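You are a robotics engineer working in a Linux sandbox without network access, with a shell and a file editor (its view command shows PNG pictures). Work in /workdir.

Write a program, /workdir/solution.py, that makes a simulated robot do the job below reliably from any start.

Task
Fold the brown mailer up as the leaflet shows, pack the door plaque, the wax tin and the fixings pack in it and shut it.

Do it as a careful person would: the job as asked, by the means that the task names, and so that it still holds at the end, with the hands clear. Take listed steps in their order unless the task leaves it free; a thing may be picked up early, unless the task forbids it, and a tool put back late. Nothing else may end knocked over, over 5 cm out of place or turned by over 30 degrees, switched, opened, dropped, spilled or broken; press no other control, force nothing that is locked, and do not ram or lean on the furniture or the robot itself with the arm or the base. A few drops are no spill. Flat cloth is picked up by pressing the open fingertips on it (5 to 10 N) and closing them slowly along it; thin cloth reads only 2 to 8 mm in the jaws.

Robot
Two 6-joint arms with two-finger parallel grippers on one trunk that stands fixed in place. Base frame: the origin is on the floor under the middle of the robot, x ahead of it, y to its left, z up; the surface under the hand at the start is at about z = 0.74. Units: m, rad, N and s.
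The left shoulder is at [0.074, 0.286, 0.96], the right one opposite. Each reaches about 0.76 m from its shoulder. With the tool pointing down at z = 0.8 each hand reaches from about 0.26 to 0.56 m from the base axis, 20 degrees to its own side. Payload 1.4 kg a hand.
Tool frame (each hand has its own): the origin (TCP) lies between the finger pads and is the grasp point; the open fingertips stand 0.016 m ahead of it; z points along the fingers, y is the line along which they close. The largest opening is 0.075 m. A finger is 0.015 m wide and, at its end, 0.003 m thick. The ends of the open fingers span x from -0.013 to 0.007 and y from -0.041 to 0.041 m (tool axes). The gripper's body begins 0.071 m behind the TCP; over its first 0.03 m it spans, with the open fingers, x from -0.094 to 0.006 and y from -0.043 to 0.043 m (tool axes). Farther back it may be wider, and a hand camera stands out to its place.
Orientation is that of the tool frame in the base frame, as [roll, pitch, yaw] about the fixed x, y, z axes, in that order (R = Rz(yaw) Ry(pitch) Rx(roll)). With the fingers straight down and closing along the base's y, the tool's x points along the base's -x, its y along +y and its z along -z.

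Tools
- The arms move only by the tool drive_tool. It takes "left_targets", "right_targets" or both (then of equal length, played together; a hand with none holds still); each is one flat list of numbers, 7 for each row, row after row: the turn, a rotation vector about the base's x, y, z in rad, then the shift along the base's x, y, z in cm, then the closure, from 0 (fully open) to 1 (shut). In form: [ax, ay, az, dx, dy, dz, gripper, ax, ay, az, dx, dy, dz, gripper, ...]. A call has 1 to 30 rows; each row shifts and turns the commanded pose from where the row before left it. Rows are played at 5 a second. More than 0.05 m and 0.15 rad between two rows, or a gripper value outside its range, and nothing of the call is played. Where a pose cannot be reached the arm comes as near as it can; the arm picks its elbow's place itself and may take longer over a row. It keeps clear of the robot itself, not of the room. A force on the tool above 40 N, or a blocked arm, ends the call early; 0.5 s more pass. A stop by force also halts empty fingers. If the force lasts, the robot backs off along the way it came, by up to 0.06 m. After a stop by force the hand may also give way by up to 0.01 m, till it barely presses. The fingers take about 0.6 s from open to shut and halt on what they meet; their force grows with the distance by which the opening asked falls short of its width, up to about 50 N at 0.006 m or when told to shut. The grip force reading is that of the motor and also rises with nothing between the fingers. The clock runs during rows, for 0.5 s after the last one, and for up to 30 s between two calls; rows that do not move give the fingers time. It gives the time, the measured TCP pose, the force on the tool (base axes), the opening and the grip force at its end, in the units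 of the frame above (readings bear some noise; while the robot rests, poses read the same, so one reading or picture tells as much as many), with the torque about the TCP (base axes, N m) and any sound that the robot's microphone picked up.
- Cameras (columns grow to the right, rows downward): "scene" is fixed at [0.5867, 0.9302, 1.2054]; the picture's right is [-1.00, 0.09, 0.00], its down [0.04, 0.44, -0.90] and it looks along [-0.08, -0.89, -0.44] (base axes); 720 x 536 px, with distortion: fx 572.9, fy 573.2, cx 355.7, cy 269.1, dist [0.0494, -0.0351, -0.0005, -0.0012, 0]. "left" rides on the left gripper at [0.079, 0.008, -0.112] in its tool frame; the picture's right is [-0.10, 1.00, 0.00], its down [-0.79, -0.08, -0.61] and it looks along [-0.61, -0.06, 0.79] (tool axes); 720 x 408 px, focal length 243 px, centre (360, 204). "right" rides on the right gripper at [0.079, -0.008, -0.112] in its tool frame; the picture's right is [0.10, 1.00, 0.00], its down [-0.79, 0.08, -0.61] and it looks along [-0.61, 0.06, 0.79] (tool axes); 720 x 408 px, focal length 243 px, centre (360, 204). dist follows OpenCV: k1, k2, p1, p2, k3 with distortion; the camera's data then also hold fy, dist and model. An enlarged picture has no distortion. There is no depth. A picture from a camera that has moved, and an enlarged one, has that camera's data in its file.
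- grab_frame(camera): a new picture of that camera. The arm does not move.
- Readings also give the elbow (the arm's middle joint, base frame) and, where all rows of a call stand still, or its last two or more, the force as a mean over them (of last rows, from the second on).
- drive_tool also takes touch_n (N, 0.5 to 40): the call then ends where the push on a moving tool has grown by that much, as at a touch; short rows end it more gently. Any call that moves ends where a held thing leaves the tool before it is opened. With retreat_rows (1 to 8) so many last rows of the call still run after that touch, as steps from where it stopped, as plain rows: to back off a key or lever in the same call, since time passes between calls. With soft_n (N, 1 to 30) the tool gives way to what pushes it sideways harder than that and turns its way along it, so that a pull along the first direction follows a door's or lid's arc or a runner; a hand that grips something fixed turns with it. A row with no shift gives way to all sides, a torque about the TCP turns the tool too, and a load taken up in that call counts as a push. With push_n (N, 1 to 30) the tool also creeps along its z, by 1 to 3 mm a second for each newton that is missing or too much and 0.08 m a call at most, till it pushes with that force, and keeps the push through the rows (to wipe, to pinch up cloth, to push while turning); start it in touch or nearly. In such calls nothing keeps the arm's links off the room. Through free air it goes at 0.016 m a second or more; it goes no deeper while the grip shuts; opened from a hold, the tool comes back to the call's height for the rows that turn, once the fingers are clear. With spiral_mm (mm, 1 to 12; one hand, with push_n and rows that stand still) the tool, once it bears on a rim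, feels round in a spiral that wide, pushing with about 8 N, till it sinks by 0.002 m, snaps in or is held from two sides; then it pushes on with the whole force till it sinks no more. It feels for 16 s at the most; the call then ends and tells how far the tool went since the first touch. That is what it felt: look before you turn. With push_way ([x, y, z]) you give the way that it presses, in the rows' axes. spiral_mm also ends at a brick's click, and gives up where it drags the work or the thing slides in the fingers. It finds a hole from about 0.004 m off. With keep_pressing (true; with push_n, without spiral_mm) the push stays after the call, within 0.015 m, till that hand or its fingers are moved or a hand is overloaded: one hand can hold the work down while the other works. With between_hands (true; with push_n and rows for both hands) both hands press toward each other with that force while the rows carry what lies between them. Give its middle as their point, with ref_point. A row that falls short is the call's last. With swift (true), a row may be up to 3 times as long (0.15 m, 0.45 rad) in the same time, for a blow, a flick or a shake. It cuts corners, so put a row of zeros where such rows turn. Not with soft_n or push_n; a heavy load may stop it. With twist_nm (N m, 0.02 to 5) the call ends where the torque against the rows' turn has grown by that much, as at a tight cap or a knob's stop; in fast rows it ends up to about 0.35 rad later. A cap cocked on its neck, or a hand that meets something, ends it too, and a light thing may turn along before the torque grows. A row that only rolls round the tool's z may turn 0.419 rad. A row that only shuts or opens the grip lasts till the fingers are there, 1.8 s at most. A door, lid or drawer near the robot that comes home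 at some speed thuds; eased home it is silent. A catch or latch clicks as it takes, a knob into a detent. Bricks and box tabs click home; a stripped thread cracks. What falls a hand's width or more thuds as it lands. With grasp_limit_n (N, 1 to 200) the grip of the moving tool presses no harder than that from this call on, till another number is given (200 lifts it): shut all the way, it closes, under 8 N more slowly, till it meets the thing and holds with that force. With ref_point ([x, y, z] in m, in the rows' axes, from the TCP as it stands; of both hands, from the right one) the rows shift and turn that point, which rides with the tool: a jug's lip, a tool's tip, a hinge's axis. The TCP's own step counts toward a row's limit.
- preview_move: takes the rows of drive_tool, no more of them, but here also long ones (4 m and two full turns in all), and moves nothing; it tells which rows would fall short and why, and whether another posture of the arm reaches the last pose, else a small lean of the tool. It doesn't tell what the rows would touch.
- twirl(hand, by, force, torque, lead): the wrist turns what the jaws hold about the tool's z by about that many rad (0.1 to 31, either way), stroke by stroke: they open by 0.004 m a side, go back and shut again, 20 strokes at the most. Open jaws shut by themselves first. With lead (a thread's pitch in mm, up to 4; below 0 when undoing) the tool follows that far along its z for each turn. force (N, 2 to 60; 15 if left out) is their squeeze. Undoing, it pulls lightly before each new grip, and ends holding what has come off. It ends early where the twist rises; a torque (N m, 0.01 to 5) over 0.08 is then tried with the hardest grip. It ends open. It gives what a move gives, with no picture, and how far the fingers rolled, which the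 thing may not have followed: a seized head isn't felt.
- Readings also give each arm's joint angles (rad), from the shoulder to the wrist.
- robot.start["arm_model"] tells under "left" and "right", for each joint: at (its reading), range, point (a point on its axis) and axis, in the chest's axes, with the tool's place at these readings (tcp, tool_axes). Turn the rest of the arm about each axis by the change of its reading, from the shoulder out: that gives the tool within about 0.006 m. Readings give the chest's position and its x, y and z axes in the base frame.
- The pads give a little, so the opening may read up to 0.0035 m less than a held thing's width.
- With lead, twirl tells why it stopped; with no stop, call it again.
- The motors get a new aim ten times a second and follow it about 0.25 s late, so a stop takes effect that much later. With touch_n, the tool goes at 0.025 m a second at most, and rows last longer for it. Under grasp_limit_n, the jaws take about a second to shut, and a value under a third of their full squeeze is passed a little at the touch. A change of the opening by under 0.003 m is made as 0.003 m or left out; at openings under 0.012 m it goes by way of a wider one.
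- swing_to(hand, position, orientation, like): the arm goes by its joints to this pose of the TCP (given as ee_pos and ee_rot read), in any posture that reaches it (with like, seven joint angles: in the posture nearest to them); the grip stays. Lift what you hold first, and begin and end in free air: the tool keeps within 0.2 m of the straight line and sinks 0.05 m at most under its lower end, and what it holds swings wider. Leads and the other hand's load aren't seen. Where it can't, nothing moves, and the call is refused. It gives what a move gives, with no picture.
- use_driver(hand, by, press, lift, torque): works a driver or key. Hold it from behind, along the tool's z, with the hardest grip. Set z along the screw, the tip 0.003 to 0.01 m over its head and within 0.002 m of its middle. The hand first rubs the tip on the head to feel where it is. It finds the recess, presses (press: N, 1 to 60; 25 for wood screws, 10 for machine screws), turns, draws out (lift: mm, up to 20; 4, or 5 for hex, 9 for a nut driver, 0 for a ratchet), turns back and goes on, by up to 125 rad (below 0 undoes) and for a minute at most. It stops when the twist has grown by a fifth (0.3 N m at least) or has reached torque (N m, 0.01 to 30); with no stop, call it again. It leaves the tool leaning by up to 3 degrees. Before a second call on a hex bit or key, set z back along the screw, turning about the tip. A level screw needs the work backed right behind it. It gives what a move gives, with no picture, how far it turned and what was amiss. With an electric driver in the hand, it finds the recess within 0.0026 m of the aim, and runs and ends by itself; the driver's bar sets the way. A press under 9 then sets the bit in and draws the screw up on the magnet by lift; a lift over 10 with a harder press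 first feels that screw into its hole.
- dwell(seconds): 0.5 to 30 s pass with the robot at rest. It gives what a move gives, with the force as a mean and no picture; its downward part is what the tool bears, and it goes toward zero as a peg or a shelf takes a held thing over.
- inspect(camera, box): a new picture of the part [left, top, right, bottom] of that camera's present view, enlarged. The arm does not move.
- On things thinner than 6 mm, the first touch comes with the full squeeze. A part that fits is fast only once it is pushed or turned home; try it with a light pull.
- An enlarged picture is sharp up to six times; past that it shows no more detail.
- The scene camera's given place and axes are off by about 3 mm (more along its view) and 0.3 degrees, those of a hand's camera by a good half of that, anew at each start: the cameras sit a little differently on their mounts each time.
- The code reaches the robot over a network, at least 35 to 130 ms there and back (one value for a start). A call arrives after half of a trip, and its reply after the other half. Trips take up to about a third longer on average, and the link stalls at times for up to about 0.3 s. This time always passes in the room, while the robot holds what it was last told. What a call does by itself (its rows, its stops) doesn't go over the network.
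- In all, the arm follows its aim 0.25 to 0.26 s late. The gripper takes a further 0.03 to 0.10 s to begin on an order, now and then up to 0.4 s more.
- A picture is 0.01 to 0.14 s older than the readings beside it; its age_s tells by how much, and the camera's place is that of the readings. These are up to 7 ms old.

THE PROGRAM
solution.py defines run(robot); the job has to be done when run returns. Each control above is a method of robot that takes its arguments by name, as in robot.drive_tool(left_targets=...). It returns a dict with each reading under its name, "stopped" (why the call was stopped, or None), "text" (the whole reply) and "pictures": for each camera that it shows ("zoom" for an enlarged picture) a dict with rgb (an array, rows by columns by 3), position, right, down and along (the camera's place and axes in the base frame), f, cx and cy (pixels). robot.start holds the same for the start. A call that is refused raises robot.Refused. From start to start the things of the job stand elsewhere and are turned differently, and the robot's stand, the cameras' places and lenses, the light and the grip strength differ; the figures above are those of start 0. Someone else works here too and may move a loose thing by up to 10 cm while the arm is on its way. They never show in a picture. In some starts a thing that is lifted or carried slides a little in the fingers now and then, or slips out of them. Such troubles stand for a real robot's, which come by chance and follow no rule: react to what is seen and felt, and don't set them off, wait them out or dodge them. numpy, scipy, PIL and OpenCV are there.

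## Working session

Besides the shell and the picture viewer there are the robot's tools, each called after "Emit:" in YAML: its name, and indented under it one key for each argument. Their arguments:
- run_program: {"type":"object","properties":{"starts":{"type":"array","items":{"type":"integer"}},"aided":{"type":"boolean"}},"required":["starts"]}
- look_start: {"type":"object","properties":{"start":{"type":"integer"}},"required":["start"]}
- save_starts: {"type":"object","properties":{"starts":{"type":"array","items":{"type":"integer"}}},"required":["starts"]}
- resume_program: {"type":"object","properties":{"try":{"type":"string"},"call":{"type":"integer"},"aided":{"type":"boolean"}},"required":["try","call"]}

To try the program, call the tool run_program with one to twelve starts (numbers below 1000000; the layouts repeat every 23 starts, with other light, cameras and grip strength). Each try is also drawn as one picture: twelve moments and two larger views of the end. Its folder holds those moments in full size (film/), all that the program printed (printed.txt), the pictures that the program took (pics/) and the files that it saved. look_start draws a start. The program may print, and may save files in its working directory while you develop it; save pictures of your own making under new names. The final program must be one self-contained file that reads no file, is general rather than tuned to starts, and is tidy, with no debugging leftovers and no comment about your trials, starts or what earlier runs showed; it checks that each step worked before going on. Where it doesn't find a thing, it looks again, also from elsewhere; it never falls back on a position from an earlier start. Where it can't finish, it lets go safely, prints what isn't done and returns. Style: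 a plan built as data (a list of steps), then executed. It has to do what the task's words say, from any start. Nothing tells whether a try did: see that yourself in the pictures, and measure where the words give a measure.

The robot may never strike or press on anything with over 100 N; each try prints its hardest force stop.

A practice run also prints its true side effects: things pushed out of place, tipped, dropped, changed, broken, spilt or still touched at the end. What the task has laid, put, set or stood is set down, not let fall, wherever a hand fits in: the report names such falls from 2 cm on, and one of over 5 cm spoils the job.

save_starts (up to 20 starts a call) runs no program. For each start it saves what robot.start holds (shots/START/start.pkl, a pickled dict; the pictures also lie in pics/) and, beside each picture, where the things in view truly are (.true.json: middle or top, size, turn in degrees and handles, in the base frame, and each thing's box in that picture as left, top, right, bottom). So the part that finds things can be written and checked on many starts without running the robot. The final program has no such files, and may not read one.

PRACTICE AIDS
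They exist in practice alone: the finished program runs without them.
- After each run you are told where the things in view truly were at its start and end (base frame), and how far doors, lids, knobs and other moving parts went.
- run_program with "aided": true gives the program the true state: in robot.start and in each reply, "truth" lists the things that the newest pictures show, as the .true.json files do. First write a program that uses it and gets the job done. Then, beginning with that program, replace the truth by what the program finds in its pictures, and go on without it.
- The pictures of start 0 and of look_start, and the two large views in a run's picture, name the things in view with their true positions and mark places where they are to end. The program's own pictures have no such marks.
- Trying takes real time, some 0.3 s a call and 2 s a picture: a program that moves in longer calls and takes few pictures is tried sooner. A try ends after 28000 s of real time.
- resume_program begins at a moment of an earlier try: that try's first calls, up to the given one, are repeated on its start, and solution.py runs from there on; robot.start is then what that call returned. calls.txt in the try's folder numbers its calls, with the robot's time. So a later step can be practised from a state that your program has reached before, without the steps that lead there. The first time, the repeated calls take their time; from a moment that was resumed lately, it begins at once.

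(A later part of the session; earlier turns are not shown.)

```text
truly, at the end (base frame, m): brown mailer middle [0.401, 0.149, 0.741], turned -94.0 degrees; door plaque middle [0.408, 0.205, 0.751], turned 174.0 degrees; brown mailer inside top [0.405, 0.149, 0.743], turned -94.0 degrees; wax tin middle [0.41, 0.145, 0.751], turned -173.0 degrees; fixings pack middle [0.412, 0.085, 0.751], turned 174.0 degrees; order board middle [0.304, -0.082, 0.748], turned -80.0 degrees; brown mailer left lid wing middle [0.404, 0.245, 0.827], turned to 92.0 degrees (shut 90.0, open 0.0); brown mailer left wall top middle [0.409, 0.254, 0.815], turned to 79.3 degrees (shut 90.0, open 0.0); brown mailer left outer wall middle [0.41, 0.257, 0.778], turned to 89.7 degrees (shut 90.0, open 0.0); brown mailer right wall top middle [0.393, 0.044, 0.815], turned to 83.4 degrees (shut 90.0, open 0.0); brown mailer right lid wing middle [0.389, 0.053, 0.827], turned to 90.2 degrees (shut 90.0, open 0.0); brown mailer left inner wall middle [0.409, 0.25, 0.78], turned to 100.0 degrees (shut 90.0, open 0.0); brown mailer right outer wall middle [0.393, 0.041, 0.778], turned to 89.7 degrees (shut 90.0, open 0.0); brown mailer right front ear middle [0.358, 0.047, 0.776], turned to 89.6 degrees (shut 90.0, open 0.0); brown mailer right inner wall middle [0.393, 0.048, 0.779], turned to 96.0 degrees (shut 90.0, open 0.0); brown mailer tuck flap middle [0.326, 0.155, 0.875], turned to 49.9 degrees (shut 90.0, open 0.0)
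truly, parts that move: brown mailer back wall turns from 90 (shut) to 0 (open) degrees: -0 at the start, -0 to 146.2 on the way, 91 at the end; brown mailer right inner wall turns from 90 (shut) to 0 (open) degrees: 0 at the start, 0 to 107.7 on the way, 96 at the end; brown mailer front wall turns from 90 (shut) to 0 (open) degrees: 0 at the start, 0 to 125.7 on the way, 91 at the end; brown mailer right wall top turns from 90 (shut) to 0 (open) degrees: 0 at the start, 0 to 99.5 on the way, 83.4 at the end; brown mailer left outer wall turns from 90 (shut) to 0 (open) degrees: 0 at the start, 0 to 90.3 on the way, 89.7 at the end; brown mailer left back ear turns from 90 (shut) to 0 (open) degrees: 0 at the start, -26.8 to 142.6 on the way, 89.6 at the end; brown mailer right outer wall turns from 90 (shut) to 0 (open) degrees: 0 at the start, 0 to 90.3 on the way, 89.7 at the end; brown mailer right back ear turns from 90 (shut) to 0 (open) degrees: 0 at the start, -26.8 to 144.1 on the way, 89.6 at the end
Trouble while trying to lay the blank out: stopped in row 5 (left hand): the force on the tool passed its limit at 40 N (the readings are from after the stop); the commanded pose is now the measured one
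Not done: shut the lid; take the hands clear

start 66: the program ran to its end; ended at 1014 s after 573 calls; force stops 0; side effects: none; picture: runs/087_start66/film.png
truly, at the start (base frame, m): brown mailer middle [0.36, 0.133, 0.741], turned -57.0 degrees; door plaque middle [0.31, -0.181, 0.765], turned -156.0 degrees; brown mailer inside top [0.363, 0.135, 0.743], turned -57.0 degrees; wax tin middle [0.338, -0.256, 0.765], turned -159.0 degrees; fixings pack middle [0.367, -0.33, 0.765], turned -164.0 degrees; order board middle [0.338, -0.256, 0.748], turned -159.0 degrees; brown mailer front wall middle [0.273, 0.077, 0.741], turned to 0.0 degrees (shut 90.0, open 0.0); brown mailer right front ear middle [0.348, -0.036, 0.741], turned to -0.0 degrees (shut 90.0, open 0.0); brown mailer left front ear middle [0.201, 0.19, 0.741], turned to -0.0 degrees (shut 90.0, open 0.0); brown mailer right inner wall middle [0.482, -0.055, 0.741], turned to 0.0 degrees (shut 90.0, open 0.0); brown mailer right outer wall middle [0.439, 0.011, 0.741], turned to 0.0 degrees (shut 90.0, open 0.0); brown mailer left outer wall middle [0.28, 0.254, 0.741], turned to 0.0 degrees (shut 90.0, open 0.0); brown mailer right wall top middle [0.461, -0.022, 0.741], turned to 0.0 degrees (shut 90.0, open 0.0); brown mailer back wall middle [0.446, 0.189, 0.741], turned to -0.0 degrees (shut 90.0, open 0.0); brown mailer left wall top middle [0.258, 0.288, 0.741], turned to 0.0 degrees (shut 90.0, open 0.0); brown mailer right back ear middle [0.519, 0.075, 0.741], turned to 0.0 degrees (shut 90.0, open 0.0)
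truly, at the end (base frame, m): brown mailer middle [0.384, 0.138, 0.741], turned -96.0 degrees; order board middle [0.338, -0.256, 0.748], turned -159.0 degrees; brown mailer left wall top middle [0.396, 0.243, 0.815], turned to 80.5 degrees (shut 90.0, open 0.0); brown mailer right wall top middle [0.372, 0.034, 0.815], turned to 82.8 degrees (shut 90.0, open 0.0); brown mailer left front ear middle [0.359, 0.247, 0.777], turned to 89.6 degrees (shut 90.0, open 0.0); brown mailer left outer wall middle [0.396, 0.246, 0.778], turned to 89.7 degrees (shut 90.0, open 0.0); brown mailer left inner wall middle [0.395, 0.239, 0.78], turned to 98.8 degrees (shut 90.0, open 0.0); brown mailer left lid wing middle [0.395, 0.234, 0.785], turned to 91.0 degrees (shut 90.0, open 0.0); brown mailer right outer wall middle [0.372, 0.03, 0.778], turned to 89.7 degrees (shut 90.0, open 0.0); brown mailer right inner wall middle [0.372, 0.037, 0.779], turned to 96.6 degrees (shut 90.0, open 0.0); brown mailer lid middle [0.384, 0.138, 0.812], turned to 91.0 degrees (shut 90.0, open 0.0); brown mailer front wall middle [0.317, 0.146, 0.778], turned to 89.3 degrees (shut 90.0, open 0.0); brown mailer tuck flap middle [0.32, 0.145, 0.777], turned to 88.7 degrees (shut 90.0, open 0.0); brown mailer back wall middle [0.449, 0.131, 0.778], turned to 91.0 degrees (shut 90.0, open 0.0)
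truly, parts that move: brown mailer front wall turns from 90 (shut) to 0 (open) degrees: 0 at the start, 0 to 130 on the way, 89.3 at the end; brown mailer right front ear turns from 90 (shut) to 0 (open) degrees: -0 at the start, -0 to 148.5 on the way, 89.6 at the end; brown mailer left front ear turns from 90 (shut) to 0 (open) degrees: -0 at the start, -0 to 139.4 on the way, 89.6 at the end; brown mailer right inner wall turns from 90 (shut) to 0 (open) degrees: 0 at the start, 0 to 109.2 on the way, 96.6 at the end; brown mailer right outer wall turns from 90 (shut) to 0 (open) degrees: 0 at the start, 0 to 89.9 on the way, 89.7 at the end; brown mailer left outer wall turns from 90 (shut) to 0 (open) degrees: 0 at the start, 0 to 90.3 on the way, 89.7 at the end; brown mailer right wall top turns from 90 (shut) to 0 (open) degrees: 0 at the start, 0 to 98.9 on the way, 82.8 at the end; brown mailer back wall turns from 90 (shut) to 0 (open) degrees: -0 at the start, -0 to 146.9 on the way, 91 at the end
The mailer is folded, packed and shut.

start 71: the program ran to its end; ended at 1057 s after 604 calls; force stops 0; side effects: none; picture: runs/087_start71/film.png
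truly, at the start (base frame, m): brown mailer middle [0.346, 0.243, 0.741], turned -84.0 degrees; door plaque middle [0.288, -0.084, 0.765], turned -102.0 degrees; brown mailer inside top [0.35, 0.243, 0.743], turned -84.0 degrees; wax tin middle [0.365, -0.105, 0.765], turned -105.0 degrees; fixings pack middle [0.442, -0.126, 0.765], turned -110.0 degrees; order board middle [0.365, -0.105, 0.748], turned -105.0 degrees; brown mailer front wall middle [0.244, 0.232, 0.741], turned to 0.0 degrees (shut 90.0, open 0.0); brown mailer right inner wall middle [0.37, 0.02, 0.741], turned to 0.0 degrees (shut 90.0, open 0.0); brown mailer back wall middle [0.448, 0.254, 0.741], turned to -0.0 degrees (shut 90.0, open 0.0); brown mailer right outer wall middle [0.361, 0.099, 0.741], turned to 0.0 degrees (shut 90.0, open 0.0); brown mailer right front ear middle [0.259, 0.097, 0.741], turned to -0.0 degrees (shut 90.0, open 0.0); brown mailer left outer wall middle [0.33, 0.387, 0.741], turned to 0.0 degrees (shut 90.0, open 0.0); brown mailer left front ear middle [0.23, 0.366, 0.741], turned to -0.0 degrees (shut 90.0, open 0.0); brown mailer right wall top middle [0.366, 0.059, 0.741], turned to 0.0 degrees (shut 90.0, open 0.0); brown mailer right back ear middle [0.462, 0.119, 0.741], turned to 0.0 degrees (shut 90.0, open 0.0); brown mailer left wall top middle [0.326, 0.427, 0.741], turned to 0.0 degrees (shut 90.0, open 0.0)
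truly, at the end (base frame, m): brown mailer middle [0.367, 0.139, 0.741], turned -96.0 degrees; order board middle [0.365, -0.105, 0.748], turned -105.0 degrees; brown mailer left wall top middle [0.377, 0.244, 0.815], turned to 82.0 degrees (shut 90.0, open 0.0); brown mailer right wall top middle [0.356, 0.034, 0.815], turned to 83.1 degrees (shut 90.0, open 0.0); brown mailer left outer wall middle [0.378, 0.247, 0.778], turned to 89.7 degrees (shut 90.0, open 0.0); brown mailer left inner wall middle [0.377, 0.24, 0.779], turned to 97.3 degrees (shut 90.0, open 0.0); brown mailer left lid wing middle [0.377, 0.235, 0.785], turned to 90.8 degrees (shut 90.0, open 0.0); brown mailer right outer wall middle [0.356, 0.031, 0.778], turned to 89.7 degrees (shut 90.0, open 0.0); brown mailer right front ear middle [0.32, 0.038, 0.777], turned to 89.6 degrees (shut 90.0, open 0.0); brown mailer right inner wall middle [0.357, 0.038, 0.779], turned to 96.3 degrees (shut 90.0, open 0.0); brown mailer lid middle [0.367, 0.139, 0.812], turned to 91.0 degrees (shut 90.0, open 0.0); brown mailer front wall middle [0.3, 0.146, 0.778], turned to 89.3 degrees (shut 90.0, open 0.0); brown mailer tuck flap middle [0.303, 0.145, 0.777], turned to 88.7 degrees (shut 90.0, open 0.0); blue t-shirt middle [0.61, -0.407, 0.751], its own corners (two of the hem, then the upper outer ends) [[0.564, -0.25, 0.749], [0.656, -0.25, 0.75], [0.71, -0.352, 0.75], [0.509, -0.352, 0.75]], the middle of its top edge [0.61, -0.224, 0.742], 29% lying open; brown mailer back wall middle [0.432, 0.133, 0.778], turned to 91.0 degrees (shut 90.0, open 0.0)
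truly, parts that move: brown mailer front wall turns from 90 (shut) to 0 (open) degrees: 0 at the start, 0 to 134.3 on the way, 89.3 at the end; brown mailer right inner wall turns from 90 (shut) to 0 (open) degrees: 0 at the start, 0 to 104.9 on the way, 96.3 at the end; brown mailer back wall turns from 90 (shut) to 0 (open) degrees: -0 at the start, -0 to 148 on the way, 91 at the end; brown mailer right outer wall turns from 90 (shut) to 0 (open) degrees: 0 at the start, 0 to 90.3 on the way, 89.7 at the end; brown mailer right front ear turns from 90 (shut) to 0 (open) degrees: -0 at the start, -0.4 to 146.6 on the way, 89.6 at the end; brown mailer left outer wall turns from 90 (shut) to 0 (open) degrees: 0 at the start, 0 to 90.3 on the way, 89.7 at the end; brown mailer left front ear turns from 90 (shut) to 0 (open) degrees: -0 at the start, -0.4 to 138.9 on the way, 89.6 at the end; brown mailer right wall top turns from 90 (shut) to 0 (open) degrees: 0 at the start, 0 to 99.4 on the way, 83.1 at the end
The mailer is folded, packed and shut.

start 72: the program ran to its end; ended at 1061 s after 611 calls; force stops 0; side effects: none; picture: runs/087_start72/film.png
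truly, at the start (base frame, m): brown mailer middle [0.421, 0.084, 0.741], turned -78.0 degrees; door plaque middle [0.324, -0.145, 0.765], turned -173.0 degrees; brown mailer inside top [0.425, 0.085, 0.743], turned -78.0 degrees; wax tin middle [0.329, -0.225, 0.765], turned -176.0 degrees; fixings pack middle [0.334, -0.305, 0.765], turned 179.0 degrees; order board middle [0.329, -0.225, 0.748], turned -176.0 degrees; brown mailer front wall middle [0.32, 0.063, 0.741], turned to 0.0 degrees (shut 90.0, open 0.0); brown mailer left front ear middle [0.293, 0.196, 0.741], turned to -0.0 degrees (shut 90.0, open 0.0); brown mailer right front ear middle [0.349, -0.069, 0.741], turned to -0.0 degrees (shut 90.0, open 0.0); brown mailer right inner wall middle [0.467, -0.135, 0.741], turned to 0.0 degrees (shut 90.0, open 0.0); brown mailer right wall top middle [0.459, -0.096, 0.741], turned to 0.0 degrees (shut 90.0, open 0.0); brown mailer right outer wall middle [0.451, -0.057, 0.741], turned to 0.0 degrees (shut 90.0, open 0.0); brown mailer left outer wall middle [0.391, 0.226, 0.741], turned to 0.0 degrees (shut 90.0, open 0.0); brown mailer left wall top middle [0.383, 0.265, 0.741], turned to 0.0 degrees (shut 90.0, open 0.0); brown mailer back wall middle [0.522, 0.106, 0.741], turned to -0.0 degrees (shut 90.0, open 0.0); brown mailer left inner wall middle [0.374, 0.304, 0.741], turned to 0.0 degrees (shut 90.0, open 0.0)
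truly, at the end (base frame, m): brown mailer middle [0.377, 0.138, 0.741], turned -97.0 degrees; order board middle [0.329, -0.225, 0.748], turned -176.0 degrees; brown mailer left wall top middle [0.39, 0.243, 0.815], turned to 81.0 degrees (shut 90.0, open 0.0); brown mailer right wall top middle [0.364, 0.034, 0.815], turned to 82.8 degrees (shut 90.0, open 0.0); brown mailer left front ear middle [0.353, 0.247, 0.777], turned to 89.6 degrees (shut 90.0, open 0.0); brown mailer left outer wall middle [0.39, 0.246, 0.778], turned to 89.7 degrees (shut 90.0, open 0.0); brown mailer left inner wall middle [0.389, 0.239, 0.78], turned to 98.3 degrees (shut 90.0, open 0.0); brown mailer left lid wing middle [0.389, 0.234, 0.785], turned to 91.3 degrees (shut 90.0, open 0.0); brown mailer right outer wall middle [0.364, 0.031, 0.778], turned to 89.7 degrees (shut 90.0, open 0.0); brown mailer right inner wall middle [0.365, 0.038, 0.779], turned to 96.6 degrees (shut 90.0, open 0.0); brown mailer right lid wing middle [0.366, 0.042, 0.785], turned to 89.2 degrees (shut 90.0, open 0.0); brown mailer lid middle [0.377, 0.138, 0.812], turned to 91.0 degrees (shut 90.0, open 0.0); brown mailer front wall middle [0.311, 0.147, 0.778], turned to 89.3 degrees (shut 90.0, open 0.0); brown mailer tuck flap middle [0.314, 0.146, 0.777], turned to 88.7 degrees (shut 90.0, open 0.0); brown mailer back wall middle [0.442, 0.131, 0.778], turned to 91.0 degrees (shut 90.0, open 0.0)
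truly, parts that move: brown mailer front wall turns from 90 (shut) to 0 (open) degrees: 0 at the start, 0 to 128.4 on the way, 89.3 at the end; brown mailer left front ear turns from 90 (shut) to 0 (open) degrees: -0 at the start, -0 to 140.3 on the way, 89.6 at the end; brown mailer right front ear turns from 90 (shut) to 0 (open) degrees: -0 at the start, -0 to 144 on the way, 89.6 at the end; brown mailer right inner wall turns from 90 (shut) to 0 (open) degrees: 0 at the start, 0 to 110.1 on the way, 96.6 at the end; brown mailer right wall top turns from 90 (shut) to 0 (open) degrees: 0 at the start, 0 to 98.2 on the way, 82.8 at the end; brown mailer right outer wall turns from 90 (shut) to 0 (open) degrees: 0 at the start, 0 to 90.1 on the way, 89.7 at the end; brown mailer left outer wall turns from 90 (shut) to 0 (open) degrees: 0 at the start, 0 to 90.3 on the way, 89.7 at the end; brown mailer left wall top turns from 90 (shut) to 0 (open) degrees: 0 at the start, 0 to 99.1 on the way, 81 at the end
The mailer is folded, packed and shut.

start 73: the program ran to its end; ended at 1092 s after 618 calls; force stops 0; side effects: none; picture: runs/087_start73/film.png
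truly, at the start (base frame, m): brown mailer middle [0.398, 0.083, 0.741], turned -15.0 degrees; door plaque middle [0.352, -0.206, 0.765], turned -179.0 degrees; brown mailer inside top [0.399, 0.087, 0.743], turned -15.0 degrees; wax tin middle [0.35, -0.286, 0.765], turned 178.0 degrees; fixings pack middle [0.348, -0.366, 0.765], turned 173.0 degrees; brown mailer left front ear middle [0.241, 0.02, 0.741], turned to -0.0 degrees (shut 90.0, open 0.0); order board middle [0.35, -0.286, 0.748], turned 178.0 degrees; brown mailer left outer wall middle [0.258, 0.121, 0.741], turned to -0.0 degrees (shut 90.0, open 0.0); brown mailer front wall middle [0.371, -0.016, 0.741], turned to 0.0 degrees (shut 90.0, open 0.0); brown mailer left wall top middle [0.219, 0.131, 0.741], turned to -0.0 degrees (shut 90.0, open 0.0); brown mailer left inner wall middle [0.181, 0.141, 0.741], turned to -0.0 degrees (shut 90.0, open 0.0); brown mailer left back ear middle [0.294, 0.216, 0.741], turned to 0.0 degrees (shut 90.0, open 0.0); brown mailer back wall middle [0.425, 0.183, 0.741], turned to -0.0 degrees (shut 90.0, open 0.0); brown mailer right front ear middle [0.502, -0.05, 0.741], turned to -0.0 degrees (shut 90.0, open 0.0); brown mailer right outer wall middle [0.538, 0.045, 0.741], turned to 0.0 degrees (shut 90.0, open 0.0); brown mailer left lid wing middle [0.331, 0.313, 0.741], turned to 0.0 degrees (shut 90.0, open 0.0)
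truly, at the end (base frame, m): brown mailer middle [0.378, 0.142, 0.741], turned -96.0 degrees; order board middle [0.35, -0.286, 0.748], turned 178.0 degrees; brown mailer left wall top middle [0.39, 0.247, 0.815], turned to 80.8 degrees (shut 90.0, open 0.0); brown mailer left front ear middle [0.353, 0.251, 0.777], turned to 89.6 degrees (shut 90.0, open 0.0); brown mailer right wall top middle [0.366, 0.037, 0.815], turned to 81.4 degrees (shut 90.0, open 0.0); brown mailer left outer wall middle [0.39, 0.25, 0.778], turned to 89.7 degrees (shut 90.0, open 0.0); brown mailer left inner wall middle [0.389, 0.243, 0.78], turned to 98.6 degrees (shut 90.0, open 0.0); brown mailer left lid wing middle [0.389, 0.238, 0.785], turned to 90.4 degrees (shut 90.0, open 0.0); brown mailer right outer wall middle [0.366, 0.034, 0.778], turned to 89.7 degrees (shut 90.0, open 0.0); brown mailer right front ear middle [0.33, 0.042, 0.777], turned to 89.6 degrees (shut 90.0, open 0.0); brown mailer right inner wall middle [0.367, 0.041, 0.78], turned to 98.0 degrees (shut 90.0, open 0.0); brown mailer lid middle [0.378, 0.142, 0.812], turned to 91.0 degrees (shut 90.0, open 0.0); brown mailer front wall middle [0.312, 0.149, 0.778], turned to 89.3 degrees (shut 90.0, open 0.0); brown mailer tuck flap middle [0.315, 0.149, 0.777], turned to 88.7 degrees (shut 90.0, open 0.0); brown mailer back wall middle [0.444, 0.135, 0.778], turned to 91.0 degrees (shut 90.0, open 0.0)
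truly, parts that move: brown mailer left front ear turns from 90 (shut) to 0 (open) degrees: -0 at the start, -0.5 to 139 on the way, 89.6 at the end; brown mailer left outer wall turns from 90 (shut) to 0 (open) degrees: -0 at the start, -0 to 90.3 on the way, 89.7 at the end; brown mailer front wall turns from 90 (shut) to 0 (open) degrees: 0 at the start, 0 to 134.3 on the way, 89.3 at the end; brown mailer left wall top turns from 90 (shut) to 0 (open) degrees: -0 at the start, -0 to 98.7 on the way, 80.8 at the end; brown mailer left inner wall turns from 90 (shut) to 0 (open) degrees: -0 at the start, -0 to 111.8 on the way, 98.6 at the end; brown mailer left back ear turns from 90 (shut) to 0 (open) degrees: 0 at the start, -31.7 to 140.7 on the way, 89.6 at the end; brown mailer back wall turns from 90 (shut) to 0 (open) degrees: -0 at the start, -0 to 148.1 on the way, 91 at the end; brown mailer right front ear turns from 90 (shut) to 0 (open) degrees: -0 at the start, -0.5 to 146.5 on the way, 89.6 at the end
Trouble while trying to pack the fixings pack: stopped in row 6 (right hand): the held thing left the tool; the commanded pose is now the measured one
The mailer is folded, packed and shut.

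start 74: the program ran to its end; ended at 1064 s after 590 calls; force stops 0; side effects: none; picture: runs/087_start74/film.png
truly, at the start (base frame, m): brown mailer middle [0.444, 0.097, 0.741], turned -68.0 degrees; door plaque middle [0.565, -0.219, 0.765], turned 102.0 degrees; brown mailer inside top [0.448, 0.099, 0.743], turned -68.0 degrees; wax tin middle [0.486, -0.232, 0.765], turned 99.0 degrees; fixings pack middle [0.407, -0.244, 0.765], turned 94.0 degrees; brown mailer front wall middle [0.349, 0.059, 0.741], turned to 0.0 degrees (shut 90.0, open 0.0); brown mailer left front ear middle [0.299, 0.184, 0.741], turned to -0.0 degrees (shut 90.0, open 0.0); brown mailer left outer wall middle [0.39, 0.232, 0.741], turned to 0.0 degrees (shut 90.0, open 0.0); brown mailer right front ear middle [0.401, -0.066, 0.741], turned to -0.0 degrees (shut 90.0, open 0.0); order board middle [0.486, -0.232, 0.748], turned 99.0 degrees; brown mailer left wall top middle [0.375, 0.269, 0.741], turned to 0.0 degrees (shut 90.0, open 0.0); brown mailer right outer wall middle [0.499, -0.037, 0.741], turned to 0.0 degrees (shut 90.0, open 0.0); brown mailer left inner wall middle [0.36, 0.305, 0.741], turned to 0.0 degrees (shut 90.0, open 0.0); brown mailer back wall middle [0.54, 0.136, 0.741], turned to -0.0 degrees (shut 90.0, open 0.0); brown mailer left back ear middle [0.488, 0.261, 0.741], turned to 0.0 degrees (shut 90.0, open 0.0); brown mailer right wall top middle [0.514, -0.074, 0.741], turned to 0.0 degrees (shut 90.0, open 0.0)
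truly, at the end (base frame, m): brown mailer middle [0.368, 0.135, 0.741], turned -97.0 degrees; order board middle [0.486, -0.232, 0.748], turned 99.0 degrees; brown mailer left wall top middle [0.38, 0.239, 0.815], turned to 82.1 degrees (shut 90.0, open 0.0); brown mailer left front ear middle [0.344, 0.243, 0.777], turned to 89.6 degrees (shut 90.0, open 0.0); brown mailer right wall top middle [0.355, 0.03, 0.815], turned to 82.6 degrees (shut 90.0, open 0.0); brown mailer left outer wall middle [0.381, 0.242, 0.778], turned to 89.7 degrees (shut 90.0, open 0.0); brown mailer left inner wall middle [0.38, 0.235, 0.779], turned to 97.3 degrees (shut 90.0, open 0.0); brown mailer left lid wing middle [0.38, 0.23, 0.785], turned to 90.8 degrees (shut 90.0, open 0.0); brown mailer right outer wall middle [0.354, 0.027, 0.778], turned to 89.7 degrees (shut 90.0, open 0.0); brown mailer right inner wall middle [0.355, 0.034, 0.779], turned to 96.8 degrees (shut 90.0, open 0.0); brown mailer lid middle [0.368, 0.135, 0.812], turned to 91.0 degrees (shut 90.0, open 0.0); brown mailer front wall middle [0.301, 0.143, 0.778], turned to 89.3 degrees (shut 90.0, open 0.0); brown mailer tuck flap middle [0.304, 0.142, 0.777], turned to 88.7 degrees (shut 90.0, open 0.0); brown mailer back wall middle [0.433, 0.127, 0.778], turned to 91.0 degrees (shut 90.0, open 0.0)
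truly, parts that move: brown mailer front wall turns from 90 (shut) to 0 (open) degrees: 0 at the start, 0 to 130.8 on the way, 89.3 at the end; brown mailer left front ear turns from 90 (shut) to 0 (open) degrees: -0 at the start, -0 to 138.2 on the way, 89.6 at the end; brown mailer left outer wall turns from 90 (shut) to 0 (open) degrees: 0 at the start, 0 to 90.3 on the way, 89.7 at the end; brown mailer right front ear turns from 90 (shut) to 0 (open) degrees: -0 at the start, -0 to 146.7 on the way, 89.6 at the end; brown mailer left wall top turns from 90 (shut) to 0 (open) degrees: 0 at the start, 0 to 99.1 on the way, 82.1 at the end; brown mailer right outer wall turns from 90 (shut) to 0 (open) degrees: 0 at the start, 0 to 90.1 on the way, 89.7 at the end; brown mailer left inner wall turns from 90 (shut) to 0 (open) degrees: 0 at the start, 0 to 109.7 on the way, 97.3 at the end; brown mailer back wall turns from 90 (shut) to 0 (open) degrees: -0 at the start, -0 to 148.3 on the way, 91 at the end
The mailer is folded, packed and shut.

start 86: the program ran to its end; ended at 1035 s after 586 calls; force stops 0; side effects: none; picture: runs/087_start86/film.png
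truly, at the start (base frame, m): brown mailer middle [0.462, 0.279, 0.741], turned -83.0 degrees; door plaque middle [0.398, -0.05, 0.765], turned -101.0 degrees; brown mailer inside top [0.466, 0.28, 0.743], turned -83.0 degrees; wax tin middle [0.476, -0.069, 0.765], turned -104.0 degrees; fixings pack middle [0.554, -0.089, 0.765], turned -109.0 degrees; brown mailer front wall middle [0.36, 0.266, 0.741], turned to 0.0 degrees (shut 90.0, open 0.0); brown mailer right front ear middle [0.378, 0.133, 0.741], turned to -0.0 degrees (shut 90.0, open 0.0); brown mailer right outer wall middle [0.48, 0.136, 0.741], turned to 0.0 degrees (shut 90.0, open 0.0); brown mailer left front ear middle [0.344, 0.401, 0.741], turned to -0.0 degrees (shut 90.0, open 0.0); brown mailer right wall top middle [0.485, 0.096, 0.741], turned to 0.0 degrees (shut 90.0, open 0.0); brown mailer left outer wall middle [0.444, 0.423, 0.741], turned to 0.0 degrees (shut 90.0, open 0.0); brown mailer back wall middle [0.564, 0.292, 0.741], turned to -0.0 degrees (shut 90.0, open 0.0); brown mailer right inner wall middle [0.49, 0.057, 0.741], turned to 0.0 degrees (shut 90.0, open 0.0); brown mailer right back ear middle [0.58, 0.158, 0.741], turned to 0.0 degrees (shut 90.0, open 0.0); brown mailer left wall top middle [0.439, 0.463, 0.741], turned to 0.0 degrees (shut 90.0, open 0.0); brown mailer left back ear middle [0.546, 0.426, 0.741], turned to 0.0 degrees (shut 90.0, open 0.0)
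truly, at the end (base frame, m): brown mailer middle [0.381, 0.143, 0.741], turned -96.0 degrees; brown mailer left wall top middle [0.392, 0.248, 0.815], turned to 80.9 degrees (shut 90.0, open 0.0); brown mailer left front ear middle [0.355, 0.252, 0.777], turned to 89.6 degrees (shut 90.0, open 0.0); order board middle [0.476, -0.069, 0.748], turned -104.0 degrees; brown mailer right wall top middle [0.37, 0.039, 0.815], turned to 81.4 degrees (shut 90.0, open 0.0); brown mailer left outer wall middle [0.392, 0.251, 0.778], turned to 89.7 degrees (shut 90.0, open 0.0); brown mailer left inner wall middle [0.391, 0.244, 0.78], turned to 98.5 degrees (shut 90.0, open 0.0); brown mailer left lid wing middle [0.391, 0.239, 0.785], turned to 91.9 degrees (shut 90.0, open 0.0); brown mailer right outer wall middle [0.37, 0.035, 0.778], turned to 89.7 degrees (shut 90.0, open 0.0); brown mailer right inner wall middle [0.37, 0.043, 0.78], turned to 98.0 degrees (shut 90.0, open 0.0); brown mailer lid middle [0.381, 0.143, 0.812], turned to 91.0 degrees (shut 90.0, open 0.0); brown mailer front wall middle [0.314, 0.15, 0.778], turned to 89.3 degrees (shut 90.0, open 0.0); brown mailer tuck flap middle [0.317, 0.15, 0.777], turned to 88.7 degrees (shut 90.0, open 0.0); brown mailer back wall middle [0.446, 0.136, 0.778], turned to 91.0 degrees (shut 90.0, open 0.0)
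truly, parts that move: brown mailer front wall turns from 90 (shut) to 0 (open) degrees: 0 at the start, 0 to 134.1 on the way, 89.3 at the end; brown mailer right front ear turns from 90 (shut) to 0 (open) degrees: -0 at the start, -0.1 to 146.5 on the way, 89.6 at the end; brown mailer right outer wall turns from 90 (shut) to 0 (open) degrees: 0 at the start, 0 to 90.1 on the way, 89.7 at the end; brown mailer left front ear turns from 90 (shut) to 0 (open) degrees: -0 at the start, -0.1 to 141.8 on the way, 89.6 at the end; brown mailer right wall top turns from 90 (shut) to 0 (open) degrees: 0 at the start, 0 to 98.2 on the way, 81.4 at the end; brown mailer left outer wall turns from 90 (shut) to 0 (open) degrees: 0 at the start, -1.7 to 90.3 on the way, 89.7 at the end; brown mailer back wall turns from 90 (shut) to 0 (open) degrees: -0 at the start, -0 to 148.4 on the way, 91 at the end; brown mailer right inner wall turns from 90 (shut) to 0 (open) degrees: 0 at the start, 0 to 107.5 on the way, 98 at the end
The mailer is folded, packed and shut.
```

```bash
cd /workdir && ls && wc -l dev/*.py && cat b.sh
```

```text
E6.pkl
O6.pkl
S.pkl
__pycache__
an1.py
an10.py
an11.py
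an12.py
an13.py
an2.py
an3.py
an4.py
an5.py
an6.py
an7.py
an8.py
an9.py
b.sh
bak
dev
geo.py
last.sh
mk.sh
o1.py
o2.py
o3.py
o4.py
o5.py
o6.py
pics
rect.py
runs
sheet.py
shots
solution.py
start0
sum.py
v
    88 dev/aid.py
    66 dev/base.py
    39 dev/cal0.py
   398 dev/core.py
   285 dev/core_old.py
    12 dev/d2.py
    16 dev/d3.py
    15 dev/d4.py
    69 dev/dbg.py
    30 dev/design.py
    76 dev/dry.py
    26 dev/dry2.py
    15 dev/e1.py
     8 dev/e10.py
    17 dev/e11.py
     8 dev/e12.py
    21 dev/e2.py
    28 dev/e3.py
    14 dev/e4.py
    17 dev/e5.py
    14 dev/e6.py
    13 dev/e7.py
    35 dev/e8.py
    17 dev/e9.py
    35 dev/geom.py
   173 dev/job.py
    26 dev/kin.py
    15 dev/lib.py
    93 dev/model.py
    89 dev/off.py
    15 dev/off2.py
    86 dev/plan.py
   641 dev/steps.py
     6 dev/sub.py
    11 dev/t1.py
    10 dev/t2.py
     6 dev/t3.py
    10 dev/t4.py
    20 dev/t5.py
    14 dev/t6.py
    20 dev/vis0.py
    13 dev/vis1.py
   348 dev/vision.py
    29 dev/vt.py
    14 dev/vt2.py
    16 dev/vt3.py
    14 dev/vt4.py
     2 dev/x.py
  3033 total
#!/bin/bash
cd /workdir; cat dev/core.py dev/model.py dev/vision.py dev/job.py dev/steps.py dev/plan.py dev/aid.py ${1:-dev/x.py} > solution.py; python3 -m py_compile solution.py; python3 -m pyflakes solution.py 2>/dev/null | grep undefined
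```

```bash
cd /workdir && python3 sum.py 087 14
```

```text
46 (L0) t991 low0.62 The mailer is folded, packed and shut.
  pack the wax tin (from 374): TROUBLE stopped in row 5 (right hand): the held thing left the tool; the commanded pose is now the measured one
  retry 1 pack the wax tin (from 374)
53 (L7) t1120 low0.57 The mailer is folded, packed and shut.
  measure the left arm (from 6): TROUBLE the left camera does not see the blank well
  retry 1 measure the left arm (from 6)
  pack the fixings pack: see#495 0.69 s149/190 l25/31 r55/103  err [-2,0] -0.6 tuck-8
  set the box straight: see#516 0.73 s139/188 l24/30 r125/166  err [0,-1] 0.4 tuck-8
  shut the lid: see#621 0.57 s138/203 l46/97 r39/82 lid=86~0.22 tuck=84~0.47 err [-1,0] 0.0 lid+81 tuck+13 RW+19
  shut the lid: see#626 0.61 s168/235 l58/113 r51/94 lid=91~0.35 tuck=78~0.50 err [-2,0] 0.1 lid+86 tuck+8 LW-7
59 (L13) t1236 low0.65 Not done: shut the lid; take the hands clear
  retry 1 shut the lid (from 570)
  retry 2 shut the lid (from 570)
  retry 3 shut the lid (from 570)
  shut the lid (from 570): GAVE UP shut the lid
60 (L14) t1173 low0.63 Not done: shut the lid; take the hands clear
  retry 1 shut the lid (from 537)
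  retry 2 shut the lid (from 537)
  retry 3 shut the lid (from 537)
  shut the lid (from 537): GAVE UP shut the lid
61 (L15) t1081 low0.59 The mailer is folded, packed and shut.
65 (L19) t1293 low0.65 Not done: shut the lid; take the hands clear
  lay the blank out (from 40): TROUBLE stopped in row 5 (left hand): the force on the tool passed its limit at 40 N (the readings are from after the stop); the c
  lay the blank out: !#104 stops so far: 1, the hardest at 40 N
  lay the blank out: !#105 stops so far: 1, the hardest at 40 N
  lay the blank out: !#106 stops so far: 1, the hardest at 40 N
  lay the blank out: !#107 stops so far: 1, the hardest at 40 N
  lay the blank out: !#108 stops so far: 1, the hardest at 40 N
  lay the blank out: !#109 stops so far: 1, the hardest at 40 N
  retry 1 lay the blank out (from 40)
  lay the blank out: !#112 stops so far: 1, the hardest at 40 N
  lay the blank out: !#113 stops so far: 1, the hardest at 40 N
  lay the blank out: !#114 stops so far: 1, the hardest at 40 N
  lay the blank out: !#115 stops so far: 1, the hardest at 40 N
  lay the blank out: !#116 stops so far: 1, the hardest at 40 N
  lay the blank out: !#117 stops so far: 1, the hardest at 40 N
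66 (L20) t1006 low0.64 The mailer is folded, packed and shut.
71 (L2) t1049 low0.63 The mailer is folded, packed and shut.
  retry 1 bend the lid off the table (from 135)
72 (L3) t1054 low0.6 The mailer is folded, packed and shut.
73 (L4) t1084 low0.64 The mailer is folded, packed and shut.
  retry 1 bend the lid off the table (from 97)
  pack the fixings pack (from 452): TROUBLE stopped in row 6 (right hand): the held thing left the tool; the commanded pose is now the measured one
  retry 1 pack the fixings pack (from 452)
74 (L5) t1056 low0.61 The mailer is folded, packed and shut.
86 (L17) t1027 low0.56 The mailer is folded, packed and shut.
```

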